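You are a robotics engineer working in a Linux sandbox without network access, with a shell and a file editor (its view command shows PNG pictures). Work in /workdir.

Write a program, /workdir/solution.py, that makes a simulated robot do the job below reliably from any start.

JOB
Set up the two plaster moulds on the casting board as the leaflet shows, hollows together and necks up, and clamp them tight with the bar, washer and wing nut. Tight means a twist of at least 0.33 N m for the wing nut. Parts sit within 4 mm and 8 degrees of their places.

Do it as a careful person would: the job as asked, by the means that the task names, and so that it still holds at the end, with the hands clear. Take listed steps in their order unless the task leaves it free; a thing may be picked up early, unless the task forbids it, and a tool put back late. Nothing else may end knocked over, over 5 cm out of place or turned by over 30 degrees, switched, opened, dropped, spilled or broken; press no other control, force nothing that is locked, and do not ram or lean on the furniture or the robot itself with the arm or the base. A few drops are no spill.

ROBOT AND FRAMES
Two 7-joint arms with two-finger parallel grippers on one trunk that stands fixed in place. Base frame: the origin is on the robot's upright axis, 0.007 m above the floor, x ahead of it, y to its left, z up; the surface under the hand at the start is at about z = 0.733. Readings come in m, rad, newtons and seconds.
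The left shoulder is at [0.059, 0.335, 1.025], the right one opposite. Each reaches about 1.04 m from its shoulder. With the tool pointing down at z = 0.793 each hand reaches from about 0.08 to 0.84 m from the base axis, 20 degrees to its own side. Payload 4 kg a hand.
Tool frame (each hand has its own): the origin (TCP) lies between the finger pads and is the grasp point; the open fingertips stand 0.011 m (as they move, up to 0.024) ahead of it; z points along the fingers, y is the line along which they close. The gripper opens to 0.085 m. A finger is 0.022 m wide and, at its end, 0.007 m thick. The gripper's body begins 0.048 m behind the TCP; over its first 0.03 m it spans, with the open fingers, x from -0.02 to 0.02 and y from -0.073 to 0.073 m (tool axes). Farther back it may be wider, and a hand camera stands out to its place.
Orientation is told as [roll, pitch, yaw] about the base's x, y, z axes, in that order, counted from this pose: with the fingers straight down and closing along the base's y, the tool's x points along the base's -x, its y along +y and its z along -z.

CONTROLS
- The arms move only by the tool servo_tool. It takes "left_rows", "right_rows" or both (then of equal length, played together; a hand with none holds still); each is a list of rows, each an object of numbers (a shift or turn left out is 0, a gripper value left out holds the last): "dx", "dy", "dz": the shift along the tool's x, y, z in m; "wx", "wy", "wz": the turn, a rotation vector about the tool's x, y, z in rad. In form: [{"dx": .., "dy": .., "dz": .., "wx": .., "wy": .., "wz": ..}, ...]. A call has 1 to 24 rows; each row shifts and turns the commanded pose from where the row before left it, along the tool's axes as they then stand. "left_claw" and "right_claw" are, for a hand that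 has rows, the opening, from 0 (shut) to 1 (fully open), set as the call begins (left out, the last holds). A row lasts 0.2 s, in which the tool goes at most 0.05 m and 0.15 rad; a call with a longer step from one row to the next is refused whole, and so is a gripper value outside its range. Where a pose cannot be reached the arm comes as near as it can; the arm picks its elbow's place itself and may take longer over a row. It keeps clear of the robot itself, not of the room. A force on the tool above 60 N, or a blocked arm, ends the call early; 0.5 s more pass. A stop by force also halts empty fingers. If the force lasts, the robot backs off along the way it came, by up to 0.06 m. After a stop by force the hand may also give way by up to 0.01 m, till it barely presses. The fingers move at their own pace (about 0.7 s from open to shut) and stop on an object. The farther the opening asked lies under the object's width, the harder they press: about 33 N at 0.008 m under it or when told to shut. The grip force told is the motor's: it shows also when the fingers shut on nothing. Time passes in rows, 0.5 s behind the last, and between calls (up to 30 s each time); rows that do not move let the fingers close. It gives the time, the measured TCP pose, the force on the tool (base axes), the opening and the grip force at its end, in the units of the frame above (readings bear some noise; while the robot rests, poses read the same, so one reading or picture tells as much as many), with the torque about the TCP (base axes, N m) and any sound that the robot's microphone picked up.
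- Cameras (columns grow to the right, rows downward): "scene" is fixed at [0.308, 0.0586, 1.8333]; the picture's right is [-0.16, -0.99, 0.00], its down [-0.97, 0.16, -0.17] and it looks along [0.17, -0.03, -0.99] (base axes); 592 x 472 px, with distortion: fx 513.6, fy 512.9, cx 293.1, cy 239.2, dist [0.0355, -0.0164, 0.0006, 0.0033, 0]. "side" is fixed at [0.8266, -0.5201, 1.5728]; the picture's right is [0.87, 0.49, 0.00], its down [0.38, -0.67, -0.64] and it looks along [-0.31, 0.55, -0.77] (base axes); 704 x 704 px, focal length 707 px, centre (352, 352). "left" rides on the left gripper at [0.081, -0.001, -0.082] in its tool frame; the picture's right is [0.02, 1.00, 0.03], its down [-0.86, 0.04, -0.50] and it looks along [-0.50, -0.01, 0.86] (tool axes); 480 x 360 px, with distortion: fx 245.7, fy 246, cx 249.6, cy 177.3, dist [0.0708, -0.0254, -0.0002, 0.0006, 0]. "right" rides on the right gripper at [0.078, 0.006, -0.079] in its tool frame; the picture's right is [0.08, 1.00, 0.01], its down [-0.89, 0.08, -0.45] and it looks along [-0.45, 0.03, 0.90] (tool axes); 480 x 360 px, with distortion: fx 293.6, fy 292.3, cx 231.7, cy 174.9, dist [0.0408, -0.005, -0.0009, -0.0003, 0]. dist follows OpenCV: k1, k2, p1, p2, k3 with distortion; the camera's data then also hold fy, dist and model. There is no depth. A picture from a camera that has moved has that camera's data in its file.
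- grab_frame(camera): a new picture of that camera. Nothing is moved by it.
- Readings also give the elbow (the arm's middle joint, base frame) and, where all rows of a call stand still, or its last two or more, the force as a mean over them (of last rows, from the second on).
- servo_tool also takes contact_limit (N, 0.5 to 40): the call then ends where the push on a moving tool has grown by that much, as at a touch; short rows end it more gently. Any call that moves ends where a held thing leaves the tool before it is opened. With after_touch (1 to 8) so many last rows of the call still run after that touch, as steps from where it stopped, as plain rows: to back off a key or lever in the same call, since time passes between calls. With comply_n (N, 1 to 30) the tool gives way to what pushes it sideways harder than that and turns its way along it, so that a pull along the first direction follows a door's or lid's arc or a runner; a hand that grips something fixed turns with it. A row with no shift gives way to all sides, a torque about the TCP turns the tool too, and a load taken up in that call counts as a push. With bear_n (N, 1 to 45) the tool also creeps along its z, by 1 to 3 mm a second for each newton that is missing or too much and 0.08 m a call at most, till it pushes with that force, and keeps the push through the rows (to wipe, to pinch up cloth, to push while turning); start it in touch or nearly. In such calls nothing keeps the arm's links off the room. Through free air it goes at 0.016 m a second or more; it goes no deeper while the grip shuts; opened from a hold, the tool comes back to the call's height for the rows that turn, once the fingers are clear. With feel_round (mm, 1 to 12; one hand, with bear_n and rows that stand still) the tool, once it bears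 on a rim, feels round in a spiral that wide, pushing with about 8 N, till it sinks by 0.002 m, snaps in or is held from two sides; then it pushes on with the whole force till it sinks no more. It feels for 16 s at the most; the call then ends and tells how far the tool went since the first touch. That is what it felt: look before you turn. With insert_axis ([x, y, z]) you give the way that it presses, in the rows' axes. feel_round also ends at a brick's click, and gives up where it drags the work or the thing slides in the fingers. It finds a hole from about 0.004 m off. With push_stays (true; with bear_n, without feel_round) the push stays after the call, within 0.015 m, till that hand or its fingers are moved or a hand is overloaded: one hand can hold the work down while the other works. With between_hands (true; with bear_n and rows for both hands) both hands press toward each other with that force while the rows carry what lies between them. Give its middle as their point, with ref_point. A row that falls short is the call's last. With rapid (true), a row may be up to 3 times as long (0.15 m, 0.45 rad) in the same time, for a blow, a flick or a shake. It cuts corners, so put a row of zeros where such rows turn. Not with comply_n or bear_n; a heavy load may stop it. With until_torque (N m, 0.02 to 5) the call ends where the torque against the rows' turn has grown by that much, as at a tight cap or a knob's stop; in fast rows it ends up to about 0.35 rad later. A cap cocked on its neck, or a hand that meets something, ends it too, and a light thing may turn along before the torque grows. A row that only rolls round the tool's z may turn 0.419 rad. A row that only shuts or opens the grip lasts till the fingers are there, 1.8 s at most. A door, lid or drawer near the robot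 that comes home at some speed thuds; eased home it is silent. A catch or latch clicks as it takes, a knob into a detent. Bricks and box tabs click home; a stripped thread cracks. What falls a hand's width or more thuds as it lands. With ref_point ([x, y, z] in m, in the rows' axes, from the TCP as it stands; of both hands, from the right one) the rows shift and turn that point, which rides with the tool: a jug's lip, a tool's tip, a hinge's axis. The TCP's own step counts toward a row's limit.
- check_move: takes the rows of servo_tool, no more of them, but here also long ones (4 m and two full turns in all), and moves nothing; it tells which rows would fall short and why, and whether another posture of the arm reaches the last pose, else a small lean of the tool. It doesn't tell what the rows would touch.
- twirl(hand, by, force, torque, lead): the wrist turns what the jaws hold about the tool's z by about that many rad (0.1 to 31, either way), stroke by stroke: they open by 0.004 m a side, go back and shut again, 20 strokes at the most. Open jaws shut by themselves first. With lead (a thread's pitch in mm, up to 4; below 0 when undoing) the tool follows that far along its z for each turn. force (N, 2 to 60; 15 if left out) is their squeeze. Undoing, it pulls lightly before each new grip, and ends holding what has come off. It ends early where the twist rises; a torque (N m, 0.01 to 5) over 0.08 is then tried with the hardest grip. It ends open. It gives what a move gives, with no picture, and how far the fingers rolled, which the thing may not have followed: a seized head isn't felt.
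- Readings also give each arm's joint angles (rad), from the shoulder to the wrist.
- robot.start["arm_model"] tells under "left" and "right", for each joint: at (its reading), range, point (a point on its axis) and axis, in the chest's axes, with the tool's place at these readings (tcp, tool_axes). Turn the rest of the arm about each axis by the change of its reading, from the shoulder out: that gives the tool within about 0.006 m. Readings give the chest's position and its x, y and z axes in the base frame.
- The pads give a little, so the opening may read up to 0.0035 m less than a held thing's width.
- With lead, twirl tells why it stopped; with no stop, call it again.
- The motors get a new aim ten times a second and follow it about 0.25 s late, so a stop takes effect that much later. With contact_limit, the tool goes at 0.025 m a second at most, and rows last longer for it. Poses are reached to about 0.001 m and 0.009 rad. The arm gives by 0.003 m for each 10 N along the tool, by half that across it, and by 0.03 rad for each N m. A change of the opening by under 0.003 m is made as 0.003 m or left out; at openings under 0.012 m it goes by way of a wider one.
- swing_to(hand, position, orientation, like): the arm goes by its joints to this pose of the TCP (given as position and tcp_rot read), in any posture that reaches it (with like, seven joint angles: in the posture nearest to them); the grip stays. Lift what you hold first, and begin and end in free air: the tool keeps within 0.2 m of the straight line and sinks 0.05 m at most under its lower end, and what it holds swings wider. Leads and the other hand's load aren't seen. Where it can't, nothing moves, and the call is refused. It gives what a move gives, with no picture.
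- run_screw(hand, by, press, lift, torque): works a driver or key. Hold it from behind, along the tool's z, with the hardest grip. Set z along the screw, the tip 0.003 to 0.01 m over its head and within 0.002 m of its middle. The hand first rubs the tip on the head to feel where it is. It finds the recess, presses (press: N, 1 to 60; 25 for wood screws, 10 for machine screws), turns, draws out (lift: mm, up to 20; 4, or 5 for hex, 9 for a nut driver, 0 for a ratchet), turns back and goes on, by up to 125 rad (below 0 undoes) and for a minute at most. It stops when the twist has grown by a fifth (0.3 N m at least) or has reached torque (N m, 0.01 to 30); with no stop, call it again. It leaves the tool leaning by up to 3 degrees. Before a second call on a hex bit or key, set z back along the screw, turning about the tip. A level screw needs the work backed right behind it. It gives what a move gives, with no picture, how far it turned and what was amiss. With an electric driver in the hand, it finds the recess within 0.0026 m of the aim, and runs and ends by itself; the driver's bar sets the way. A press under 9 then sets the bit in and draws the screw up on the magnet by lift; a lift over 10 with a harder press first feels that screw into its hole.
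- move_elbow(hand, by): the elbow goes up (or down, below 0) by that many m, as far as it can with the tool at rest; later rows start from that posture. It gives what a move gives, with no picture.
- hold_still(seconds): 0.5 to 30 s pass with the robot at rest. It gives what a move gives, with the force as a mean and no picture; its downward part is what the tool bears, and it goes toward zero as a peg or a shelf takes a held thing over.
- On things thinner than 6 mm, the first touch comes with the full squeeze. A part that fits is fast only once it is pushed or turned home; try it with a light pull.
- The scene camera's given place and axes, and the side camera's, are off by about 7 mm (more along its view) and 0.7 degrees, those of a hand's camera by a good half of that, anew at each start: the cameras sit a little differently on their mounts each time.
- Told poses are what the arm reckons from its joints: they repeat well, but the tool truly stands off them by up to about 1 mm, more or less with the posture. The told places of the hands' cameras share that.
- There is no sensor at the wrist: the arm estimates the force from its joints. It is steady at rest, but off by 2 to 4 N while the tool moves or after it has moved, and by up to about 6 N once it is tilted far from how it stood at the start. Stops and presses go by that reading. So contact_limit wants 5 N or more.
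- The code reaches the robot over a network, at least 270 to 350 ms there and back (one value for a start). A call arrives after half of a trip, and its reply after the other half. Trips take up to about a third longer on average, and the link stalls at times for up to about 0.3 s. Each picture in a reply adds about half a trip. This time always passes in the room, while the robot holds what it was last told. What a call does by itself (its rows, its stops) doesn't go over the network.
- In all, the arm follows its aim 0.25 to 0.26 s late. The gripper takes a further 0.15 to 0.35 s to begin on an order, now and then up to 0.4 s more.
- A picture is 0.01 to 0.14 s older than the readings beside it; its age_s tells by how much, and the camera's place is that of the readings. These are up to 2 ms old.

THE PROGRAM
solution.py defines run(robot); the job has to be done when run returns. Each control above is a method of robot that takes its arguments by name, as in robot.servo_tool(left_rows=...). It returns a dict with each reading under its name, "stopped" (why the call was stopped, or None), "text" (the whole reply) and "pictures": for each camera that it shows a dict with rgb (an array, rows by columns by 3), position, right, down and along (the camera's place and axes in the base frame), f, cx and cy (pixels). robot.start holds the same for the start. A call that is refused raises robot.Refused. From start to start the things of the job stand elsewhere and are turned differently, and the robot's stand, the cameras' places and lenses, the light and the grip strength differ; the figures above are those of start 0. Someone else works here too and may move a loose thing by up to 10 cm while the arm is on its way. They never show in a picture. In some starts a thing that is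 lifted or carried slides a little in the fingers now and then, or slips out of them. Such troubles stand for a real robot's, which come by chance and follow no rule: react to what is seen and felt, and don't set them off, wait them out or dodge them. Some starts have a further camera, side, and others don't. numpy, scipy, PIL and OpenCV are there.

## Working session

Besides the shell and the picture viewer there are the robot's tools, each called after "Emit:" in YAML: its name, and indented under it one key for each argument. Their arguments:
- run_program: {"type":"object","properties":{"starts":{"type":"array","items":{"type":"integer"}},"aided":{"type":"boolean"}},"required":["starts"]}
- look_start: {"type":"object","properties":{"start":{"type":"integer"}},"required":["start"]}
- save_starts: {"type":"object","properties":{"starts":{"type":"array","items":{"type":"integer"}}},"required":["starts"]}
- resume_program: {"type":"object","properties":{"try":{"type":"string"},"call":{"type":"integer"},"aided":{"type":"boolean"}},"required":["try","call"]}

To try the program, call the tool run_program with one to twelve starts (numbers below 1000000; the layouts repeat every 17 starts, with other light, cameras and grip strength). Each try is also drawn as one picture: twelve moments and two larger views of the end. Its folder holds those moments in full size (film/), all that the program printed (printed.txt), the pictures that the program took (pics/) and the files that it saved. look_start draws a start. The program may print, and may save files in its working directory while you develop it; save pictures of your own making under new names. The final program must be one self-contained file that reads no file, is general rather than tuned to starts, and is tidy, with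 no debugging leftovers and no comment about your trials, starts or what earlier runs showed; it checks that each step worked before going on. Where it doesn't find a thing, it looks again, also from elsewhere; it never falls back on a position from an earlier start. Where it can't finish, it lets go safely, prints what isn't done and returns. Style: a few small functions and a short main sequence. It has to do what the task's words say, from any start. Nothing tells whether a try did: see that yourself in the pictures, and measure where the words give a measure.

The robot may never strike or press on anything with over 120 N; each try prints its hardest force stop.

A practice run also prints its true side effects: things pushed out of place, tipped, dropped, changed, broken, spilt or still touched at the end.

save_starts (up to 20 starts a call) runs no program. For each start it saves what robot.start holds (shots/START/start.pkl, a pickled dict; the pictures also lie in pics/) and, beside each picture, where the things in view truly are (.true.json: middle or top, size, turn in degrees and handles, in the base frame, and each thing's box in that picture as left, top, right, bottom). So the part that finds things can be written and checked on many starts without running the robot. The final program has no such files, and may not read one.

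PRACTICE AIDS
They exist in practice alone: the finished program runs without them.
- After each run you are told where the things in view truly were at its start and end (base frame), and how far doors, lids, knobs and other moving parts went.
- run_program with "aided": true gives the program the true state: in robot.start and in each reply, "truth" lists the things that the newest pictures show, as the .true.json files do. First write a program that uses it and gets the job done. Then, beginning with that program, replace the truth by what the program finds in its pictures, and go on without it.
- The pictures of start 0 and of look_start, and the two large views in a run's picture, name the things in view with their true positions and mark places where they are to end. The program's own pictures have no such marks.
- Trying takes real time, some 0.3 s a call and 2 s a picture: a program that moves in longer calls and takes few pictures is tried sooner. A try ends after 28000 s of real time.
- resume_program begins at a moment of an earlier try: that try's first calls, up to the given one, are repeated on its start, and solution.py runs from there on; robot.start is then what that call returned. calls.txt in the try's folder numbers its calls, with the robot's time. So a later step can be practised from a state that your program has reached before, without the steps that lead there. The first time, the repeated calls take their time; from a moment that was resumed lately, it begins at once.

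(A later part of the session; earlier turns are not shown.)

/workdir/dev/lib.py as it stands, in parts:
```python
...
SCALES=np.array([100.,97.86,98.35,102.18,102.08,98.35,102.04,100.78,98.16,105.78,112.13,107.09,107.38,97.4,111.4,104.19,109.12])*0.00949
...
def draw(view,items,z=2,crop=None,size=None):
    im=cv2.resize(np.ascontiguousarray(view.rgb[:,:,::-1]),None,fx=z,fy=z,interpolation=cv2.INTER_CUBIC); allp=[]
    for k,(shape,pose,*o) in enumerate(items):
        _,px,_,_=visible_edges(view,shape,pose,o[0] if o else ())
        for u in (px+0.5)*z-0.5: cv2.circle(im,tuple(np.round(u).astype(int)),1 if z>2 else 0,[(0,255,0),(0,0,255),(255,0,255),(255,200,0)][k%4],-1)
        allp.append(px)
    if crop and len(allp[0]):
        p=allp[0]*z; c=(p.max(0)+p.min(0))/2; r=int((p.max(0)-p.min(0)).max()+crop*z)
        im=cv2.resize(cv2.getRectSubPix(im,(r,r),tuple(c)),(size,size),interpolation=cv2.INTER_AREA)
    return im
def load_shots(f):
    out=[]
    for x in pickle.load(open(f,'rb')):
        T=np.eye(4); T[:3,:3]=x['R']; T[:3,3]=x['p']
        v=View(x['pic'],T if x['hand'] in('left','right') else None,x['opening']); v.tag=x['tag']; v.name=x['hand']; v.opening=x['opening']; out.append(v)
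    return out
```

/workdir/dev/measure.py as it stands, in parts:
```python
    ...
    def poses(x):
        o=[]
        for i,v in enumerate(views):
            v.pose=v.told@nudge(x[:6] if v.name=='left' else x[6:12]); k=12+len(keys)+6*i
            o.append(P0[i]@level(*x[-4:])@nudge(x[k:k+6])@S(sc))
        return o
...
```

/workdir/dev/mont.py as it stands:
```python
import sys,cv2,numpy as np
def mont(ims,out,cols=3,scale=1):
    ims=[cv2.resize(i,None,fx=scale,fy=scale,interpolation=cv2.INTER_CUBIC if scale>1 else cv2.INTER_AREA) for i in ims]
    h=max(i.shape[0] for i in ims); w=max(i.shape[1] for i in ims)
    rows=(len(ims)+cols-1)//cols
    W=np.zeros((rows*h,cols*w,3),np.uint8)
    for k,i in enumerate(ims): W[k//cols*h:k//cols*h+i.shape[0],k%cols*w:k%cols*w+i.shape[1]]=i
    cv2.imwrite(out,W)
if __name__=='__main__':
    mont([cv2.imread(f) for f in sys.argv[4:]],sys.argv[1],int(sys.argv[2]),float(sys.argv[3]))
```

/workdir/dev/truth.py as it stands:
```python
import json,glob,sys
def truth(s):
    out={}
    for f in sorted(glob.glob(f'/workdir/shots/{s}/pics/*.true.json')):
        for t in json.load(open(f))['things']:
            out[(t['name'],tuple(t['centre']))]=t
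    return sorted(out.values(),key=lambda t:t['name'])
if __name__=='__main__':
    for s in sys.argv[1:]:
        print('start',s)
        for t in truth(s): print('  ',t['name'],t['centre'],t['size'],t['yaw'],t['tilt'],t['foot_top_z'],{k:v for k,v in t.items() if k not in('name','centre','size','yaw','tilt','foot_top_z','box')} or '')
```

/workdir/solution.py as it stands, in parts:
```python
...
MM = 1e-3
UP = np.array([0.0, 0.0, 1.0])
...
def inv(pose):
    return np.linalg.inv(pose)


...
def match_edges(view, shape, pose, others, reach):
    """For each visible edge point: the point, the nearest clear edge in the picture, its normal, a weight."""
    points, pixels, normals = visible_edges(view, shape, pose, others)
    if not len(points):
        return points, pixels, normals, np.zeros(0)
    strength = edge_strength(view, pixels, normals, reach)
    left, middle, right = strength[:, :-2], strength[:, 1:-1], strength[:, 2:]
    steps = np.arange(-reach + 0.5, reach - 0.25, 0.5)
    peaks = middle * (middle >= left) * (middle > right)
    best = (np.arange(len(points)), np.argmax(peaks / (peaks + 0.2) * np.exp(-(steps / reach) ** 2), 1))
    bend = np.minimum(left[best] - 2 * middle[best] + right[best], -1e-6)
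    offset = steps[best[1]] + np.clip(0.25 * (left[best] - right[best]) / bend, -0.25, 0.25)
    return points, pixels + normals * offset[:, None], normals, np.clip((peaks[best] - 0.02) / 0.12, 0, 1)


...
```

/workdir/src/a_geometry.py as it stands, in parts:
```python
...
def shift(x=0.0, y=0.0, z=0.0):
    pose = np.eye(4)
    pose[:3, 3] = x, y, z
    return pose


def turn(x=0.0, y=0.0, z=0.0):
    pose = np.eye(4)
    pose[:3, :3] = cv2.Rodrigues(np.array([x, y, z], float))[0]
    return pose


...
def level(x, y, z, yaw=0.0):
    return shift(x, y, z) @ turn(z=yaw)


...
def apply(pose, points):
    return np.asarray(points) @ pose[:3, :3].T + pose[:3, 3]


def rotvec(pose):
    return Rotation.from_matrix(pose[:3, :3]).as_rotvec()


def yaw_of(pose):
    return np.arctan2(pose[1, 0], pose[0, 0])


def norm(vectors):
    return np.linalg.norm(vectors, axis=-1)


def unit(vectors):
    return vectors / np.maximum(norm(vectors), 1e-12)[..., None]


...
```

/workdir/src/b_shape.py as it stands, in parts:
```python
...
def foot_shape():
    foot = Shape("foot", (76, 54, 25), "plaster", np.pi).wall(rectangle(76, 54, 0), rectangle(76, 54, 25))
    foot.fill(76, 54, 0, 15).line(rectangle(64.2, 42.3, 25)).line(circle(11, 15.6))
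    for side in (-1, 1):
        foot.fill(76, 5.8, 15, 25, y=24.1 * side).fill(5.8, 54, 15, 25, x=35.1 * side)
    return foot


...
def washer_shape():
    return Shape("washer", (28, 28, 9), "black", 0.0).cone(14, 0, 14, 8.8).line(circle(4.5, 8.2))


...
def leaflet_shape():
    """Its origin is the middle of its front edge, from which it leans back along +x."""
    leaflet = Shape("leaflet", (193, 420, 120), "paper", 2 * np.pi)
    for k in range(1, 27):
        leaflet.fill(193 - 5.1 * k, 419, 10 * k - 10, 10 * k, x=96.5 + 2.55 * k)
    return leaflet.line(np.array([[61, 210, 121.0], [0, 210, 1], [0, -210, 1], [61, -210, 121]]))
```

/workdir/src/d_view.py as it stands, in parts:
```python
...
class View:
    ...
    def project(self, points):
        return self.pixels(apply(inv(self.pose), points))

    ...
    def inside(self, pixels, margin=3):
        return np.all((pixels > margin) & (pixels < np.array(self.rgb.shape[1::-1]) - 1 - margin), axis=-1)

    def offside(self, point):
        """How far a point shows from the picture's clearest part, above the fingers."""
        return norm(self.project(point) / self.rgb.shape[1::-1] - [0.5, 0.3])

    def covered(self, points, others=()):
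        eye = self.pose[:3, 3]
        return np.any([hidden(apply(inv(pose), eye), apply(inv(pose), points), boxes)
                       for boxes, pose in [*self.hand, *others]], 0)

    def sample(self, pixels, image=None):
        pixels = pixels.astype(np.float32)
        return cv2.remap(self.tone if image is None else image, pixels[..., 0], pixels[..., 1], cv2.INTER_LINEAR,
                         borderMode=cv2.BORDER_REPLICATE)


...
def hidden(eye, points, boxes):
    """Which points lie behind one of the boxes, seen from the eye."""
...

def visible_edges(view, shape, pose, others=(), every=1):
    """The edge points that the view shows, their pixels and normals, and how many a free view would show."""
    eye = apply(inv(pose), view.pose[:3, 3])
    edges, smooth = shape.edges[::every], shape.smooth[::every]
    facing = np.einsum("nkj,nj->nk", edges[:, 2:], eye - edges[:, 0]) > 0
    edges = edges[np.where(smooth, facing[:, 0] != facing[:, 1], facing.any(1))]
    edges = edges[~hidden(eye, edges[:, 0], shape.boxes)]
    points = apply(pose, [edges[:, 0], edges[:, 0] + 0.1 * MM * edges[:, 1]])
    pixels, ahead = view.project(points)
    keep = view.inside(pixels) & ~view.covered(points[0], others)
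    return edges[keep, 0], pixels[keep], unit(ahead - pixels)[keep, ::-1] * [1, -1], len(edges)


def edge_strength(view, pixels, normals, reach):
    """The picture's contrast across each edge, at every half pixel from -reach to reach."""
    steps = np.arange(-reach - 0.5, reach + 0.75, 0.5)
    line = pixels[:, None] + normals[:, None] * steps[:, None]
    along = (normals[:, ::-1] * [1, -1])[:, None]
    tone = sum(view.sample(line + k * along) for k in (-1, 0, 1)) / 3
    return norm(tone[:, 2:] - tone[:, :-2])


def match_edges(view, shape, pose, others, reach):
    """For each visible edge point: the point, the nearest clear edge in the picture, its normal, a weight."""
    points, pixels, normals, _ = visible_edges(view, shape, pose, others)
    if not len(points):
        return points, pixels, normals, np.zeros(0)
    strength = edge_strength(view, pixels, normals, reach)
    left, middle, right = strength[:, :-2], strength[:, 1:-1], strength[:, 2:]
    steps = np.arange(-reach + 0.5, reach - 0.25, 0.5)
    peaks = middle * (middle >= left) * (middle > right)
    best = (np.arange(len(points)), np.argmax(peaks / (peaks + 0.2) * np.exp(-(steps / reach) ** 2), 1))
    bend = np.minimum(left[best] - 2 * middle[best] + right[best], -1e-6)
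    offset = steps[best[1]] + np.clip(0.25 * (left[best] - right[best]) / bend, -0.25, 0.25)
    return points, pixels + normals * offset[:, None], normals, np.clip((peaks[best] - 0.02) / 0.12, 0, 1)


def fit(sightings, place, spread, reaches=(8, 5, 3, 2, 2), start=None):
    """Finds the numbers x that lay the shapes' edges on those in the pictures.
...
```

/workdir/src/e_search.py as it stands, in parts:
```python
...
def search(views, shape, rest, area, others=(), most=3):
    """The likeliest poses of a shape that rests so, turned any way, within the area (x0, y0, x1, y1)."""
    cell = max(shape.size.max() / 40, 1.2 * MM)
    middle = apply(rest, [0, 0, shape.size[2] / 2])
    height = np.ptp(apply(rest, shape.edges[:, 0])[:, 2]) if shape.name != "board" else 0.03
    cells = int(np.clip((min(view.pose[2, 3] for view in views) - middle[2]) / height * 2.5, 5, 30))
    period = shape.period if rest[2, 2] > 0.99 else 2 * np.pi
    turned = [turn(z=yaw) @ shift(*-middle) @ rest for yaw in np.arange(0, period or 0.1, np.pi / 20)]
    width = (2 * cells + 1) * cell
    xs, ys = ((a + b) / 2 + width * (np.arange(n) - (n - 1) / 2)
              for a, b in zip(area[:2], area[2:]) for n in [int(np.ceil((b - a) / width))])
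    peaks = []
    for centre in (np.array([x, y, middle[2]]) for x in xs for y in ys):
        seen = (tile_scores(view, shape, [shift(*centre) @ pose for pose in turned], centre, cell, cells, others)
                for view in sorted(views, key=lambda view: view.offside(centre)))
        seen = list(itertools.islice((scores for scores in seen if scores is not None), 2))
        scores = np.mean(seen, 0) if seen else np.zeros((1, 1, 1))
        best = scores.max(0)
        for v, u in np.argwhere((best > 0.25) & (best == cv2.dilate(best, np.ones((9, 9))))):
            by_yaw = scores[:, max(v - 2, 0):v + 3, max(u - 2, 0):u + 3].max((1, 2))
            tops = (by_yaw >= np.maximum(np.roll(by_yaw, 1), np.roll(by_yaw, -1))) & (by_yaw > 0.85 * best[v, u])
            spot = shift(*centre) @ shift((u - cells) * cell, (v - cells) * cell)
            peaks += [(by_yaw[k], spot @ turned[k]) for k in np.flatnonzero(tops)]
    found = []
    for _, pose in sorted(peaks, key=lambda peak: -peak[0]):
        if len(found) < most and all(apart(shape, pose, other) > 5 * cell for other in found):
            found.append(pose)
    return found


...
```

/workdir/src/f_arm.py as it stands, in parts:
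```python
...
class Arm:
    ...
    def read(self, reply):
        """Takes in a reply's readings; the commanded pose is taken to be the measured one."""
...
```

View /tmp/a.png

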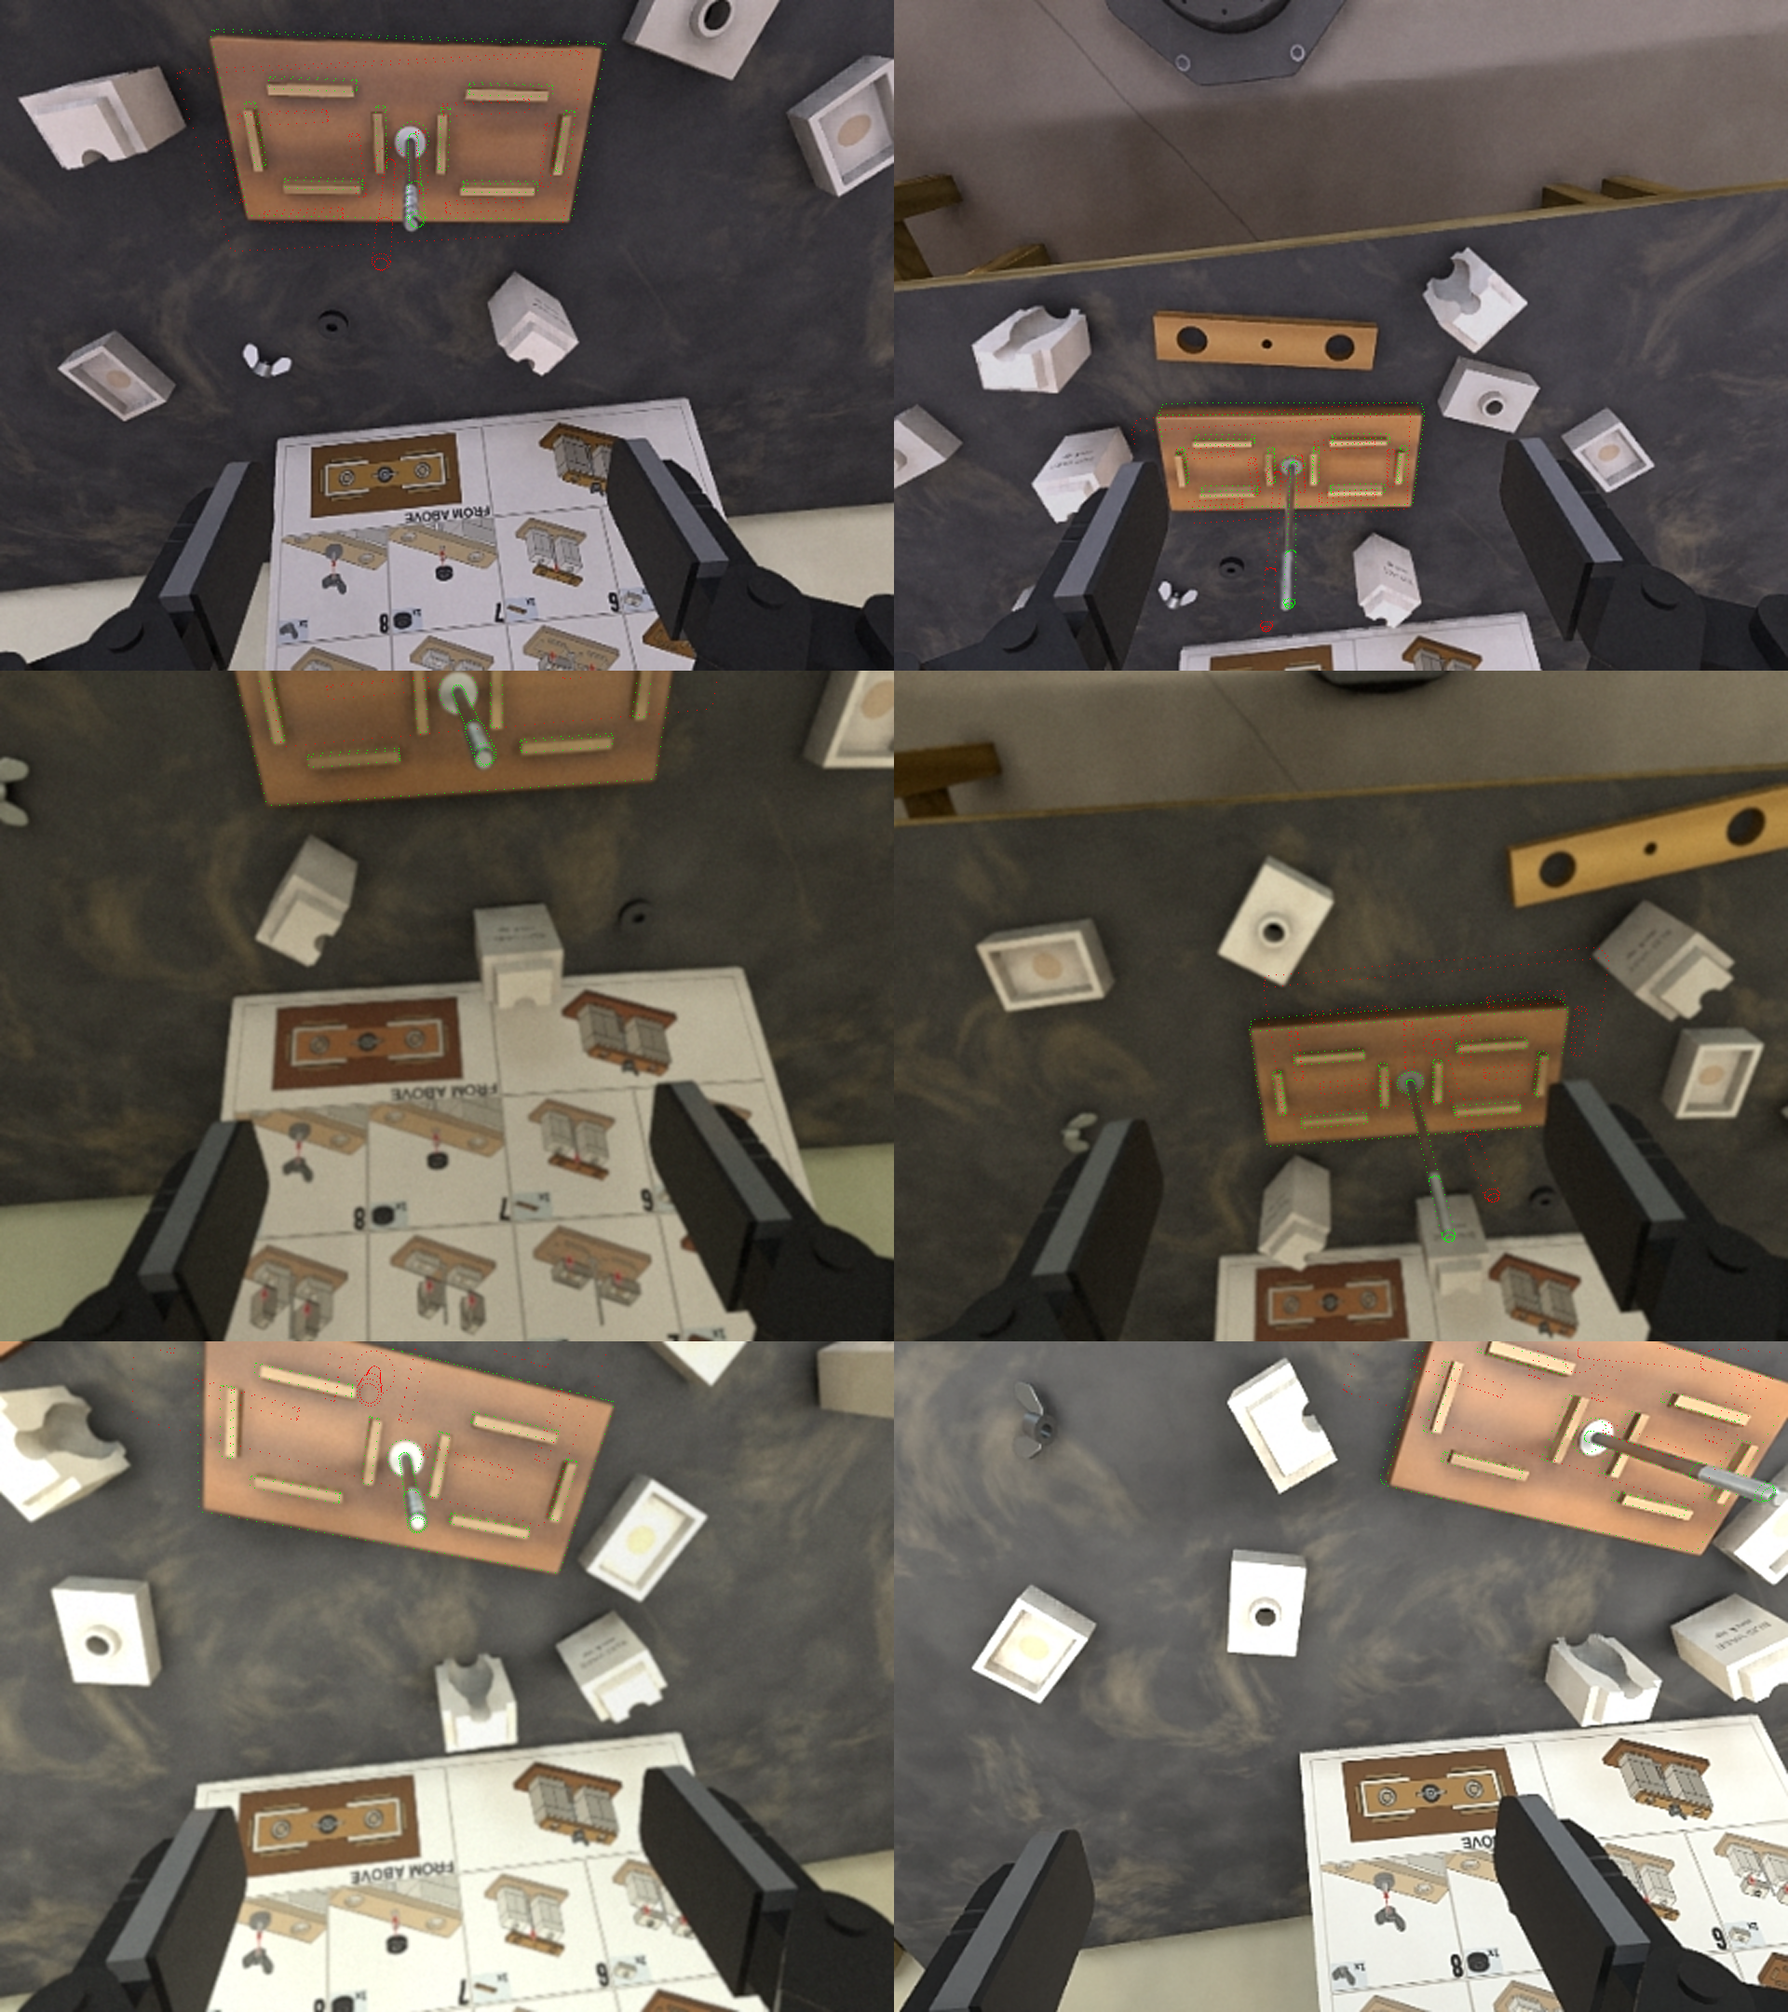

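```bash
cd /workdir && python3 - <<'E'
p='src/e_search.py'; s=open(p).read()
s=s.replace('''    middle = apply(rest, [0, 0, shape.size[2] / 2])
    height = np.ptp(apply(rest, shape.edges[:, 0])[:, 2]) if shape.name != "board" else 0.03
    cells = int(np.clip((min(view.pose[2, 3] for view in views) - middle[2]) / height * 2.5, 5, 30))
''','''    low, plane, high = np.percentile(apply(rest, shape.edges[:, 0])[:, 2], [10, 50, 60])
    middle = np.append(apply(rest, [0, 0, shape.size[2] / 2])[:2], plane)
    cells = int(np.clip((min(view.pose[2, 3] for view in views) - plane) / (high - low + MM) * 1.5, 5, 20))
''')
s=s.replace("apply(rest, shape.edges[:, 0])[:, 2], [10","apply(rest, shape.edges[~shape.smooth, 0])[:, 2], [10")
open(p,'w').write(s)
E
cd dev && python3 t_board.py
```

```text
1 [0.45 0.24 0.23] err [ 0.66 -0.89  2.73] yaw 0.1 scale err 0.59% q 0.41 0.56 9
    leaf [0.39 0.   0.15 0.  ] [ 124.4  -103.06] 1.1 0.5 0.4
15 [0.26 0.15 0.16] err [   9.29 -114.39   20.89] yaw -0.5 scale err -6.39% q 0.25 0.30 8
    leaf [0.09 0.01 0.07 0.27] [266.74  36.79] 0.9 0.5 0.3
18 [0.46 0.27 0.15] err [-0.28  0.06 -0.37] yaw 0.3 scale err 0.13% q 0.64 0.77 10
    leaf [0.39 0.25 0.49 0.2 ] [ 124.27 -106.37] 1.1 0.7 0.3
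27 [0.55 0.18 0.23] err [-0.27  0.24 -0.33] yaw -0.2 scale err 0.03% q 0.67 0.76 10
    leaf [0.01 0.05 0.08 0.  ] [283.48 110.05] 1.0 0.6 0.3
3 [0.55 0.22 0.16] err [ 0.18 -0.11  0.38] yaw -0.2 scale err 0.32% q 0.70 0.76 9
    leaf [0.03 0.57 0.   0.01] [ 26.54 -16.89] 1.0 0.6 0.3
5 [0.48 0.24 0.12] err [-0.54 -0.98  0.93] yaw -0.4 scale err 0.23% q 0.73 0.81 9
    leaf [0.26 0.26 0.14 0.32] [ 65.34 -43.44] 0.8 0.5 0.3
11 [0.71 0.16 0.37] err [-0.05  0.57  1.03] yaw -0.3 scale err 0.10% q 0.75 0.80 9
    leaf [0.91 0.43 0.25 0.47] [323.8  422.62] 0.9 0.6 0.4
16 [0.61 0.17 0.28] err [-0.92  0.53 -1.14] yaw 0.5 scale err 0.30% q 0.74 0.78 10
    leaf [0.46 0.32 0.11 0.41] [ 332.72 -127.97] 0.9 0.7 0.4
23 [0.61 0.22 0.22] err [-0.21 -0.3  -0.52] yaw -0.4 scale err 0.09% q 0.75 0.78 9
    leaf [0.17 0.43 0.84 0.25] [204.64  -7.5 ] 1.2 0.6 0.3
31 [0.51 0.21 0.21] err [-0.24  0.43  1.43] yaw -0.1 scale err -0.34% q 0.66 0.74 8
    leaf [0.2  0.   0.1  0.01] [94.62 -5.43] 1.0 0.5 0.3
8 [0.44 0.24 0.15] err [-0.   -0.01 -0.25] yaw -0.5 scale err 0.07% q 0.74 0.81 10
    leaf [0.3  0.34 0.32 0.13] [244.74 -95.44] 0.9 0.6 0.3
9 [0.52 0.32 0.16] err [ 0.55 -0.29  0.19] yaw 0.3 scale err 0.37% q 0.70 0.79 10
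    leaf [0.   0.42 0.34 0.33] [107.52 -80.12] 1.0 0.6 0.4
```

```bash
cd /workdir/dev && python3 - <<'E'
import pickle,numpy as np
np.set_printoptions(precision=3,suppress=True)
s=pickle.load(open('/workdir/shots/0/start.pkl','rb'))
print(s.keys()); print(s['arm_model']['left']['range'], s['arm_model']['right']['range'])
print(s['arm_model']['left'])
E
cat > /tmp/v3.py <<'E'
import sys; sys.path.insert(0,'/workdir/dev')
from lib import *
# colour statistics of parts relative to the table
for f in sorted(glob.glob('/workdir/runs/00[67]*/shots.pkl')):
    s=int(f.split('start')[1].split('/')[0]); V=load_shots(f); T=truth(s%17); sc=SCALES[s%17]
    tb=[t for t in T if t['name']=='casting board'][0]; z0=tb['foot_top_z'][0]
    for hand in('left','right'):
        rows={}
        for v in V:
            if v.name!=hand or v.tag not in('survey','calib'): continue
            rgb=cv2.GaussianBlur(v.rgb.astype(np.float32)+4,(0,0),1); l=rgb.mean(2); a,b=np.percentile(l,[20,45]); ref=rgb[(l>=a)&(l<=b)].mean(0)
            rows.setdefault('ref',[]).append(ref)
            for t in T:
                off={'casting board':[.066,0,.0195],'clamp bar':[.03,0,.014],'mould collar':[.026,0,.025],'thrust washer':[.009,0,.009]}.get(t['name'])
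                if off is None: continue
                p=apply(level(*t['centre'][:2],z0,np.radians(t['yaw'])),np.array([off])*sc); px=v.project(p)
                if v.inside(px)[0] and not v.covered(p)[0]: rows.setdefault(t['name'],[]).append(v.sample(px[None],rgb)[0,0]/ref)
        o=f'{s} {hand[0]} ref {np.median(rows["ref"],0).round()}'
        for k in ('casting board','clamp bar','mould collar','thrust washer'):
            if k in rows:
                r=np.array(rows[k]); o+=f' | {k[-6:]} L {r.mean(1).min():.1f}-{r.mean(1).max():.1f} R/B {(r[:,0]/r[:,2]).min():.2f}-{(r[:,0]/r[:,2]).max():.2f}'
        print(o)
E
python3 /tmp/v3.py
```

```text
dict_keys(['stopped', 'text', 't', 'left_position', 'left_tcp_rot', 'left_wrist_force', 'left_ft_torque', 'left_opening', 'left_grasp_force', 'left_joint angles', 'left_elbow', 'right_position', 'right_tcp_rot', 'right_wrist_force', 'right_ft_torque', 'right_opening', 'right_grasp_force', 'right_joint angles', 'right_elbow', 'chest position', 'chest axes', 'pictures', 'arm_model'])
[[-3.05433, 3.05433], [-2.19911, 2.19911], [-3.05433, 3.05433], [0.03491, 2.53073], [-3.05433, 3.05433], [-2.04204, 2.04204], [-3.05433, 3.05433]] [[-3.05433, 3.05433], [-2.19911, 2.19911], [-3.05433, 3.05433], [0.03491, 2.53073], [-3.05433, 3.05433], [-2.04204, 2.04204], [-3.05433, 3.05433]]
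{'at': [-0.15813, 0.51662, -0.71262, 1.48178, 0.34453, 1.2713, 2.54975], 'range': [[-3.05433, 3.05433], [-2.19911, 2.19911], [-3.05433, 3.05433], [0.03491, 2.53073], [-3.05433, 3.05433], [-2.04204, 2.04204], [-3.05433, 3.05433]], 'point': [[0.06, 0.33, -0.1284], [0.0592, 0.3353, 0.0], [0.1608, 0.358, 0.1829], [0.2606, 0.369, 0.3679], [0.4231, 0.2526, 0.3085], [0.507, 0.1959, 0.2772], [0.5069, 0.1958, 0.1098]], 'axis': [[0.0, 0.0, -1.0], [-0.1575, 0.9875, 0.0], [0.4878, 0.0778, 0.8695], [0.4423, 0.8367, -0.323], [0.793, -0.533, -0.2949], [0.5578, 0.83, -0.0003], [-0.0001, -0.0003, -1.0]], 'slides': [False, False, False, False, False, False, False], 'tcp': [0.5068, 0.1957, -0.0323], 'tool_axes': [[-1.0, -0.0001, 0.0001], [-0.0001, 1.0, -0.0003], [-0.0001, -0.0003, -1.0]]}
1 l ref [66. 63. 68.] |  board L 1.8-2.0 R/B 1.50-1.96 | mp bar L 2.0-2.1 R/B 1.92-2.15 | collar L 2.8-3.0 R/B 0.96-1.04 | washer L 0.8-1.0 R/B 0.92-0.99
1 r ref [88. 87. 89.] |  board L 1.8-2.0 R/B 1.80-2.03 | mp bar L 2.0-2.1 R/B 2.06-2.11 | collar L 2.5-3.0 R/B 1.02-1.12 | washer L 0.9-1.1 R/B 0.97-0.98
15 l ref [94. 94. 98.] |  board L 1.7-2.0 R/B 2.00-2.30 | washer L 0.9-1.0 R/B 0.96-0.99
15 r ref [71. 70. 78.] |  board L 1.8-2.0 R/B 1.99-2.31 | mp bar L 1.8-2.0 R/B 1.67-1.95 | collar L 2.9-3.1 R/B 1.04-1.07 | washer L 0.6-0.6 R/B 0.87-0.87
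18 l ref [89. 77. 76.] |  board L 1.5-1.8 R/B 1.03-2.39 | mp bar L 2.1-2.2 R/B 1.63-1.72 | collar L 1.1-3.1 R/B 0.87-1.12 | washer L 0.4-0.9 R/B 0.95-1.01
18 r ref [77. 73. 72.] |  board L 1.4-1.6 R/B 1.68-1.79 | mp bar L 2.2-2.2 R/B 1.55-1.57 | collar L 3.0-3.4 R/B 1.01-1.08 | washer L 0.6-1.0 R/B 0.95-1.00
27 l ref [106.  97.  92.] |  board L 1.3-1.4 R/B 1.84-2.34 | mp bar L 1.9-1.9 R/B 1.61-1.76 | collar L 2.2-2.5 R/B 0.89-1.06 | washer L 0.8-0.8 R/B 0.95-1.04
27 r ref [103.  93.  87.] |  board L 1.2-1.5 R/B 1.59-2.02 | mp bar L 2.0-2.0 R/B 1.59-1.63 | collar L 2.4-2.5 R/B 0.91-1.01 | washer L 0.6-1.0 R/B 0.94-1.01
3 l ref [69. 65. 62.] |  board L 1.5-1.7 R/B 1.54-1.80 | mp bar L 2.2-2.2 R/B 1.85-1.99 | collar L 3.0-3.5 R/B 0.96-1.02 | washer L 0.7-0.9 R/B 0.93-0.97
3 r ref [60. 56. 47.] |  board L 1.5-1.7 R/B 1.57-1.79 | mp bar L 2.3-2.3 R/B 1.89-1.94 | collar L 3.3-3.4 R/B 0.99-1.01 | washer L 0.9-1.0 R/B 0.94-0.95
5 l ref [90. 85. 81.] |  board L 1.4-1.5 R/B 1.73-2.21 | mp bar L 2.0-2.2 R/B 1.58-1.60 | collar L 2.6-3.0 R/B 0.92-1.04 | washer L 0.6-0.7 R/B 0.94-1.00
5 r ref [98. 99. 99.] |  board L 1.2-1.5 R/B 1.61-2.01 | mp bar L 1.8-2.2 R/B 1.44-1.57 | collar L 1.8-2.7 R/B 1.00-1.09 | washer L 0.7-0.8 R/B 0.96-1.01
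11 l ref [88. 82. 74.] |  board L 1.4-1.7 R/B 1.50-1.76 | mp bar L 2.1-2.2 R/B 1.47-1.57 | collar L 3.0-3.0 R/B 0.91-0.99 | washer L 0.8-1.1 R/B 0.96-0.99
11 r ref [107.  98.  91.] |  board L 1.4-1.5 R/B 1.57-1.86 | mp bar L 2.0-2.1 R/B 1.38-1.47 | collar L 2.5-2.6 R/B 0.87-0.88 | washer L 0.8-0.9 R/B 0.93-0.97
16 l ref [78. 76. 75.] |  board L 1.7-2.0 R/B 1.46-1.70 | mp bar L 2.0-2.1 R/B 1.80-1.93 | collar L 3.2-3.4 R/B 0.97-1.01 | washer L 1.1-1.1 R/B 0.99-0.99
16 r ref [72. 73. 68.] |  board L 1.7-1.9 R/B 1.42-1.48 | mp bar L 2.0-2.1 R/B 1.78-1.85 | collar L 3.2-3.2 R/B 1.03-1.03 | washer L 0.7-0.9 R/B 0.95-0.99
23 l ref [68. 69. 66.] |  board L 1.6-1.8 R/B 1.81-2.24 | mp bar L 2.0-2.3 R/B 1.75-1.93 | collar L 2.6-3.2 R/B 1.02-1.14 | washer L 0.8-1.0 R/B 0.94-0.97
23 r ref [88. 79. 75.] |  board L 1.5-1.8 R/B 1.78-2.08 | mp bar L 2.1-2.3 R/B 1.64-1.84 | collar L 2.6-2.7 R/B 0.92-1.10 | washer L 0.8-1.0 R/B 0.96-0.97
31 l ref [81. 82. 81.] |  board L 1.4-1.8 R/B 1.58-1.93 | mp bar L 2.1-2.4 R/B 1.55-1.70 | washer L 0.9-1.1 R/B 0.98-0.99
31 r ref [82. 85. 91.] |  board L 1.5-1.7 R/B 1.61-1.90 | mp bar L 2.3-2.3 R/B 1.57-1.57 | collar L 2.6-3.1 R/B 0.99-1.04 | washer L 0.6-1.2 R/B 0.94-0.99
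8 l ref [100.  97.  89.] |  board L 1.6-1.8 R/B 1.40-1.63 | mp bar L 1.7-1.9 R/B 1.65-1.84 | collar L 2.5-2.8 R/B 0.89-1.03 | washer L 0.7-1.0 R/B 0.94-0.96
8 r ref [99. 96. 92.] |  board L 1.5-1.8 R/B 1.45-1.61 | mp bar L 1.7-2.0 R/B 1.65-1.93 | collar L 2.5-2.8 R/B 0.89-1.03 | washer L 0.9-1.2 R/B 0.93-0.96
9 l ref [71. 67. 63.] |  board L 2.0-2.1 R/B 1.56-1.76 | mp bar L 2.2-2.3 R/B 1.82-1.92 | collar L 3.4-3.7 R/B 0.95-1.06 | washer L 1.0-1.2 R/B 0.95-0.96
9 r ref [62. 60. 59.] |  board L 1.9-2.1 R/B 1.60-1.76 | mp bar L 2.3-2.5 R/B 1.86-1.99 | collar L 3.8-3.8 R/B 1.05-1.05 | washer L 0.9-1.1 R/B 0.95-0.97
```

```bash
cd /workdir && python3 - <<'E'
p='src/d_view.py'; s=open(p).read()
a=s.index('def visible_edges'); b=s.index('def edge_strength')
s=s[:a]+'''def facing_edges(shape, eye, every=1):
    """The edge points of a shape, with their directions, that show from an eye in its own frame."""
    edges, smooth = shape.edges[::every], shape.smooth[::every]
    facing = np.einsum("nkj,nj->nk", edges[:, 2:], eye - edges[:, 0]) > 0
    edges = edges[np.where(smooth, facing[:, 0] != facing[:, 1], facing.any(1))]
    return edges[~hidden(eye, edges[:, 0], shape.boxes), :2]


def visible_edges(view, shape, pose, others=()):
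    """The edge points that the view shows, with their pixels and normals."""
    edges = facing_edges(shape, apply(inv(pose), view.pose[:3, 3]))
    points = apply(pose, [edges[:, 0], edges[:, 0] + 0.1 * MM * edges[:, 1]])
    pixels, ahead = view.project(points)
    keep = view.inside(pixels) & ~view.covered(points[0], others)
    return edges[keep, 0], pixels[keep], unit(ahead - pixels)[keep, ::-1] * [1, -1]


'''+s[b:]
s=s.replace("points, pixels, normals, _ = visible_edges","points, pixels, normals = visible_edges")
open(p,'w').write(s)
p='dev/lib.py'; s=open(p).read(); s=s.replace("_,px,_,_=visible","_,px,_=visible"); open(p,'w').write(s)
E
cat > src/e_search.py <<'E'
# ---------------------------------------------------------------- searching pictures

def stuff_map(view, stuff):
    """How much each pixel looks like that material, from 0 to 1, judged against the dark table."""
    if not view.maps:
        rgb = cv2.GaussianBlur(view.rgb.astype(np.float32) + 4, (0, 0), 0.8)
        low, high = np.percentile(rgb.mean(2), [20, 45])
        rgb /= rgb[(rgb.mean(2) >= low) & (rgb.mean(2) <= high)].mean(0)
        wood = np.clip((rgb[..., 0] / rgb[..., 2] - 1.2) / 0.2, 0, 1)
        dark = np.clip((1.75 - rgb.mean(2)) / 0.45, 0, 1)
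        view.maps = {"wood": wood, "white": (1 - dark) * (1 - wood), "dark": dark * (1 - wood), "steel": 1 - wood}
    return view.maps[stuff]


def direction_maps(tone):
    """How clearly an edge lies near each cell, for eight directions of its normal."""
    du, dv = (cv2.Sobel(tone, cv2.CV_32F, *order, scale=1 / 8) for order in ((1, 0), (0, 1)))
    across = np.array([np.sum((du * np.cos(a) + dv * np.sin(a)) ** 2, 2) for a in np.arange(8) * np.pi / 8])
    along = np.roll(across, 4, 0)
    maps = np.maximum(across - 2 * along, 0) / (across + along + 0.025 ** 2)
    return [(one + cv2.dilate(one, np.ones((3, 3)))) / 2 for one in maps]


def tile_layers(view, stuff, centre, cell, half, others):
    """The view on a level grid: edges by direction, the material, the background, and what shows at all."""
    def grid(fine):
        ticks = ((np.arange((2 * half + 1) * fine) + 0.5) / fine - half - 0.5) * cell
        return centre + np.stack([*np.meshgrid(ticks, ticks), np.zeros((len(ticks),) * 2)], -1)

    eye, points, size = view.pose[:3, 3], grid(1).reshape(-1, 3), (2 * half + 1,) * 2
    pixels = view.project(grid(int(np.clip(np.ceil(cell * view.focal[0] / norm(centre - eye)), 1, 4))))
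    tone, material, dark = (cv2.resize(view.sample(pixels, image), size, interpolation=cv2.INTER_AREA)
                            for image in (view.tone, stuff_map(view, stuff), stuff_map(view, "dark")))
    shown = (view.inside(view.project(points)) & ~view.covered(points, others)).reshape(size)
    known = view.covered(2 * points - eye, others).reshape(size)
    return np.array([*direction_maps(tone), material, np.maximum(dark, 0.7 * known), shown], np.float32) * shown


def tile_marks(eye, shape, pose, centre, cell):
    """The layers and cells in which a shape's edges, its material and its background should show."""
    def flat(points):
        return eye + (points - eye) * (centre[2] - eye[2]) / np.minimum(points[:, 2:] - eye[2], -MM)

    own_eye = apply(inv(pose), eye)
    edges = facing_edges(shape, own_eye, every=len(shape.edges) // 260 + 1)
    points = flat(apply(pose, edges[:, 0]))
    normals = np.cross(UP, unit(flat(apply(pose, edges[:, 0] + 0.1 * MM * edges[:, 1])) - points))
    flanks = np.concatenate([(points + normals * side * shape.size.max())[::2] for side in (-0.06, 0.06)])
    inner = hidden(own_eye, apply(inv(pose), 2 * flanks - eye), shape.boxes)
    directions = np.round(np.arctan2(normals[:, 1], normals[:, 0]) / np.pi * 8).astype(int) % 8
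    return [(layer, np.round((spots - centre)[:, :2].T / cell).astype(int))
            for layer, spots in ((directions, points), (8, flanks[inner]), (9, flanks[~inner]))]


def tile_scores(views, shape, poses, centre, cell, cells, others):
    """From 0 to 1, how well the clearest views bear out each pose, shifted by up to so many cells."""
    margin = int(0.75 * norm(shape.size) / cell)
    probes = apply(poses[0], shape.edges[::len(shape.edges) // 20, 0])
    showing = (view for view in sorted(views, key=lambda view: view.offside(centre))
               if np.mean(view.inside(view.project(probes)) & ~view.covered(probes, others)) > 0.25)
    found, shown = np.zeros((2, len(poses), 3, 2 * cells + 1, 2 * cells + 1), np.float32)
    needed = np.ones((len(poses), 3, 1, 1))
    for view in itertools.islice(showing, 3):
        layers = tile_layers(view, shape.stuff, centre, cell, cells + margin, others)
        if layers[8, margin - 8:8 - margin, margin - 8:8 - margin].max() < 0.5 and layers[10].min() > 0:
            break
        windows = np.lib.stride_tricks.sliding_window_view(layers, found.shape[2:], axis=(1, 2))
        for i, pose in enumerate(poses):
            for k, (layer, spots) in enumerate(tile_marks(view.pose[:3, 3], shape, pose, centre, cell)):
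                u, v = np.clip(spots + margin, 0, 2 * margin)
                found[i, k] += windows[layer, v, u].sum(0)
                shown[i, k] += windows[10, v, u].sum(0)
                needed[i, k] = 0.7 * len(u) + 1
    return np.prod(found / np.maximum(shown, needed), 1)


def middle_of(shape, pose):
    """The point over a shape's middle at the height of most of its edges."""
    heights = apply(pose, shape.edges[~shape.smooth, 0])[:, 2]
    return np.append(apply(pose, [0, 0, shape.size[2] / 2])[:2], np.percentile(heights, 55))


def search(views, shape, rest, area, others=(), most=3):
    """The likeliest poses of a shape that rests so, turned any way, within the area (x0, y0, x1, y1)."""
    cell, cells, middle = max(shape.size.max() / 40, 1.2 * MM), 16, middle_of(shape, rest)
    period = shape.period if abs(rest[2, 2]) > 0.99 else 2 * np.pi
    turned = [turn(z=yaw) @ shift(*-middle) @ rest for yaw in np.arange(0, period or 0.1, np.pi / 20)]
    width = (2 * cells + 1) * cell
    xs, ys = ((a + b) / 2 + width * (np.arange(n) - (n - 1) / 2)
              for a, b in zip(area[:2], area[2:]) for n in [int(np.ceil((b - a) / width))])
    peaks = []
    for centre in (np.array([x, y, middle[2]]) for x in xs for y in ys):
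        scores = tile_scores(views, shape, [shift(*centre) @ pose for pose in turned], centre, cell, cells, others)
        best = scores.max(0)
        for v, u in np.argwhere((best > 0.12) & (best == cv2.dilate(best, np.ones((9, 9))))):
            by_yaw = scores[:, max(v - 2, 0):v + 3, max(u - 2, 0):u + 3].max((1, 2))
            tops = (by_yaw >= np.maximum(np.roll(by_yaw, 1), np.roll(by_yaw, -1))) & (by_yaw > 0.8 * best[v, u])
            spot = shift(*centre) @ shift((u - cells) * cell, (v - cells) * cell)
            peaks += [(by_yaw[k], spot @ turned[k]) for k in np.flatnonzero(tops)]
    found = []
    for _, pose in sorted(peaks, key=lambda peak: -peak[0]):
        if len(found) < most and all(apart(shape, pose, other) > 5 * cell for other in found):
            found.append(pose)
    return found


def apart(shape, pose, other):
    """About how far the points of a shape move between two poses."""
    change = inv(pose) @ other
    spin = yaw_of(change)
    spin = np.round(spin / shape.period) * shape.period if shape.period else spin
    middle = [0, 0, shape.size[2] / 2]
    return norm(apply(change, middle) - middle) + norm(rotvec(change @ turn(z=-spin))) * shape.size[:2].max() / 2


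def likeness(views, shape, pose, others=()):
    """From 0 to 1, how well the views bear out that the shape lies there."""
    return tile_scores(views, shape, [pose], middle_of(shape, pose), max(shape.size.max() / 80, MM), 0, others).max()


def settle(views, shape, pose, others=(), rise=0.5 * MM, reaches=(5, 3, 2, 2)):
    """Refines a pose on the table."""
    def place(x):
        return [shift(*(pose[:3, 3] + x[:3])) @ turn(z=x[3]) @ shift(*-pose[:3, 3]) @ pose] * len(views)

    spread = [0.01, 0.01, rise, 0.2 if shape.period else 1e-4]
    return place(fit([(view, shape, others) for view in views], place, spread, reaches)[0])[0]


E
cd dev && python3 t_board.py
```

```text
1 [0.58 0.2  0.24] err [ 0.67  0.32 -0.02] yaw 0.4 scale err 0.14% q 0.76 0.80 9Traceback (most recent call last):
  File "/workdir/dev/t_board.py", line 19, in <module>
    c=search(SV,leaf,shift(z=P[2,3]),(.5,-.4,1.,.4),most=4); c=[settle(SV,leaf,p,reaches=(10,8,5,3)) for p in c]; L=[likeness(SV,leaf,p) or 0 for p in c]; LP=c[np.argmax(L)]
  File "<string>", line 440, in search
  File "<string>", line 411, in tile_scores
  File "<string>", line 380, in tile_layers
  File "<string>", line 359, in stuff_map
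KeyError: 'paper'
```

```bash
cd /workdir && sed -i 's/"plaster", /"white", /; s/"paper", /"white", /; s/"black", /"dark", /' src/b_shape.py && cd dev && python3 t_board.py
```

```text
1 [0.58 0.2  0.24] err [ 0.67  0.32 -0.02] yaw 0.4 scale err 0.14% q 0.76 0.80 9
    leaf [0.32 0.25 0.57 0.  ] [-10.43  -5.25] 2.5 0.5 1.3
15 [0.63 0.18 0.03] err [ 0.17 -0.04 -1.67] yaw -0.5 scale err 0.45% q 0.70 0.74 8
    leaf [0.01 0.02 0.   0.09] [-358.27  -29.61] 2.0 0.5 1.2
18 [0.54 0.19 0.17] err [-0.28  0.06 -0.38] yaw 0.3 scale err 0.13% q 0.64 0.77 10
    leaf [0.52 0.35 0.05 0.  ] [-13.8   -9.68] 2.3 0.6 1.1
27 [0.4  0.3  0.21] err [-0.27  0.23 -0.36] yaw -0.2 scale err 0.04% q 0.67 0.76 10
    leaf [0.04 0.   0.04 0.61] [86.29 93.92] 2.0 0.6 1.1
3 [0.45 0.27 0.15] err [ 0.18 -0.11  0.36] yaw -0.2 scale err 0.32% q 0.70 0.76 9
    leaf [0.04 0.04 0.02 0.44] [91.77 -0.96] 2.2 0.5 1.1
5 [0.6  0.2  0.11] err [-0.53 -0.98  0.93] yaw -0.4 scale err 0.23% q 0.73 0.81 9
    leaf [0.   0.11 0.03 0.13] [-475.55  399.79] 2.0 0.7 1.2
11 [0.71 0.2  0.2 ] err [-0.05  0.57  1.03] yaw -0.3 scale err 0.10% q 0.75 0.80 9
    leaf [0.   0.   0.1  0.13] [ -89.79 -158.4 ] 2.1 0.5 1.0
16 [0.43 0.27 0.18] err [-0.91  0.53 -1.14] yaw 0.5 scale err 0.36% q 0.74 0.78 9
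    leaf [0.06 0.   0.51 0.26] [61.1  7.5] 2.0 0.6 1.1
23 [0.6  0.3  0.11] err [-0.21 -0.3  -0.51] yaw -0.4 scale err 0.09% q 0.75 0.78 9
    leaf [0.43 0.   0.07 0.51] [ 161.96 -432.95] 2.4 0.6 1.0
31 [0.52 0.26 0.15] err [-0.23  0.43  1.44] yaw -0.1 scale err -0.34% q 0.67 0.74 8
    leaf [0.46 0.24 0.09 0.93] [-53.94 -12.55] 2.1 0.5 1.2
8 [0.48 0.11 0.08] err [-0.   -0.   -0.26] yaw -0.5 scale err 0.07% q 0.74 0.81 10
    leaf [0.   0.   0.19 0.05] [-198.02 -583.15] 2.2 0.7 1.1
9 [0.71 0.16 0.17] err [ 0.55 -0.29  0.19] yaw 0.3 scale err 0.37% q 0.70 0.79 10
    leaf [0.42 0.09 0.61 0.18] [ 2.01 -0.85] 2.2 0.6 1.2
```

```bash
cd /workdir && cat >> src/e_search.py <<'E'
def looks_like(views, stuff, points):
    """How much the views show that material at each of a table of points; 0 where none shows the point."""
    total = count = 0
    for view in views:
        pixels = view.project(points)
        shown = view.inside(pixels) & ((pixels[..., 1] < 0.6 * len(view.rgb)) | (view.tool is None))
        total, count = total + shown * view.sample(pixels, stuff_map(view, stuff)), count + shown
    return total / np.maximum(count, 1)


def find_leaflet(views, leaflet, table):
    """Tries poses of the leaflet for white just inside its outline and bare table just outside."""
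    outline = leaflet.edges[::4]
    inward = unit(np.cross(outline[:, 1], [0.89, 0, -0.45])) * 0.02
    random, best = np.random.default_rng(0), np.array([0.7, 0.0, 0.0])
    for spread, count in (([0.35, 0.5, 0.7], 30000), ([0.04, 0.1, 0.2], 3000), ([0.02, 0.03, 0.05], 1000)):
        x, y, yaw = (best + random.uniform(-1, 1, (count, 3)) * spread).T[..., None]
        score = 1
        for stuff, (a, b, c) in (("white", (outline[:, 0] + inward).T), ("dark", (outline[:, 0] - inward).T)):
            points = [x + a * np.cos(yaw) - b * np.sin(yaw), y + a * np.sin(yaw) + b * np.cos(yaw), table + c + 0 * x]
            score = score * looks_like(views, stuff, np.stack(points, -1)).mean(1)
        best, inward = np.hstack([x, y, yaw])[np.argmax(score)], inward / 2
    return level(best[0], best[1], table, best[2]) if score.max() > 0.3 else None


E
cd dev && python3 - <<'E'
s=open('t_board.py').read()
a=s.index("    c=search(SV,leaf"); b=s.index("    tl=")
s=s[:a]+"    LP=find_leaflet([v for v in V if v.tag in('survey','calib')],leaf,P[2,3]); L=[]\n    if LP is None: LP=np.eye(4)\n"+s[b:]
s+="    ims.append(draw(min(SV,key=lambda v:v.offside(LP[:3,3])),[(leaf,LP)],z=3))\nmont(ims,'/tmp/a.png',4,1/3)\n"
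s=s.replace("for f in sorted","ims=[]\nfor f in sorted")
open('t_board.py','w').write(s)
E
python3 t_board.py | grep leaf
```

```text
    leaf [] [-353.5  -358.22] 2.6 0.6 1.9
    leaf [] [ 0.14 -4.13] 1.9 0.5 2.0
    leaf [] [-120.49 -134.68] 2.2 0.6 1.9
    leaf [] [ 2.72 -0.86] 2.6 0.6 1.8
    leaf [] [2.35 5.45] 2.2 0.6 1.9
    leaf [] [ 4.73 -2.99] 2.0 0.6 1.9
    leaf [] [-1.91 -0.65] 2.3 0.6 1.9
    leaf [] [-2.31  0.75] 2.3 0.6 1.8
    leaf [] [ -15.65 -134.02] 2.3 0.6 2.0
    leaf [] [ -2.15 -16.67] 2.2 0.5 1.9
    leaf [] [-42.65  -7.72] 2.2 0.7 1.9
    leaf [] [ 2.71 -0.95] 2.1 0.6 1.7
```

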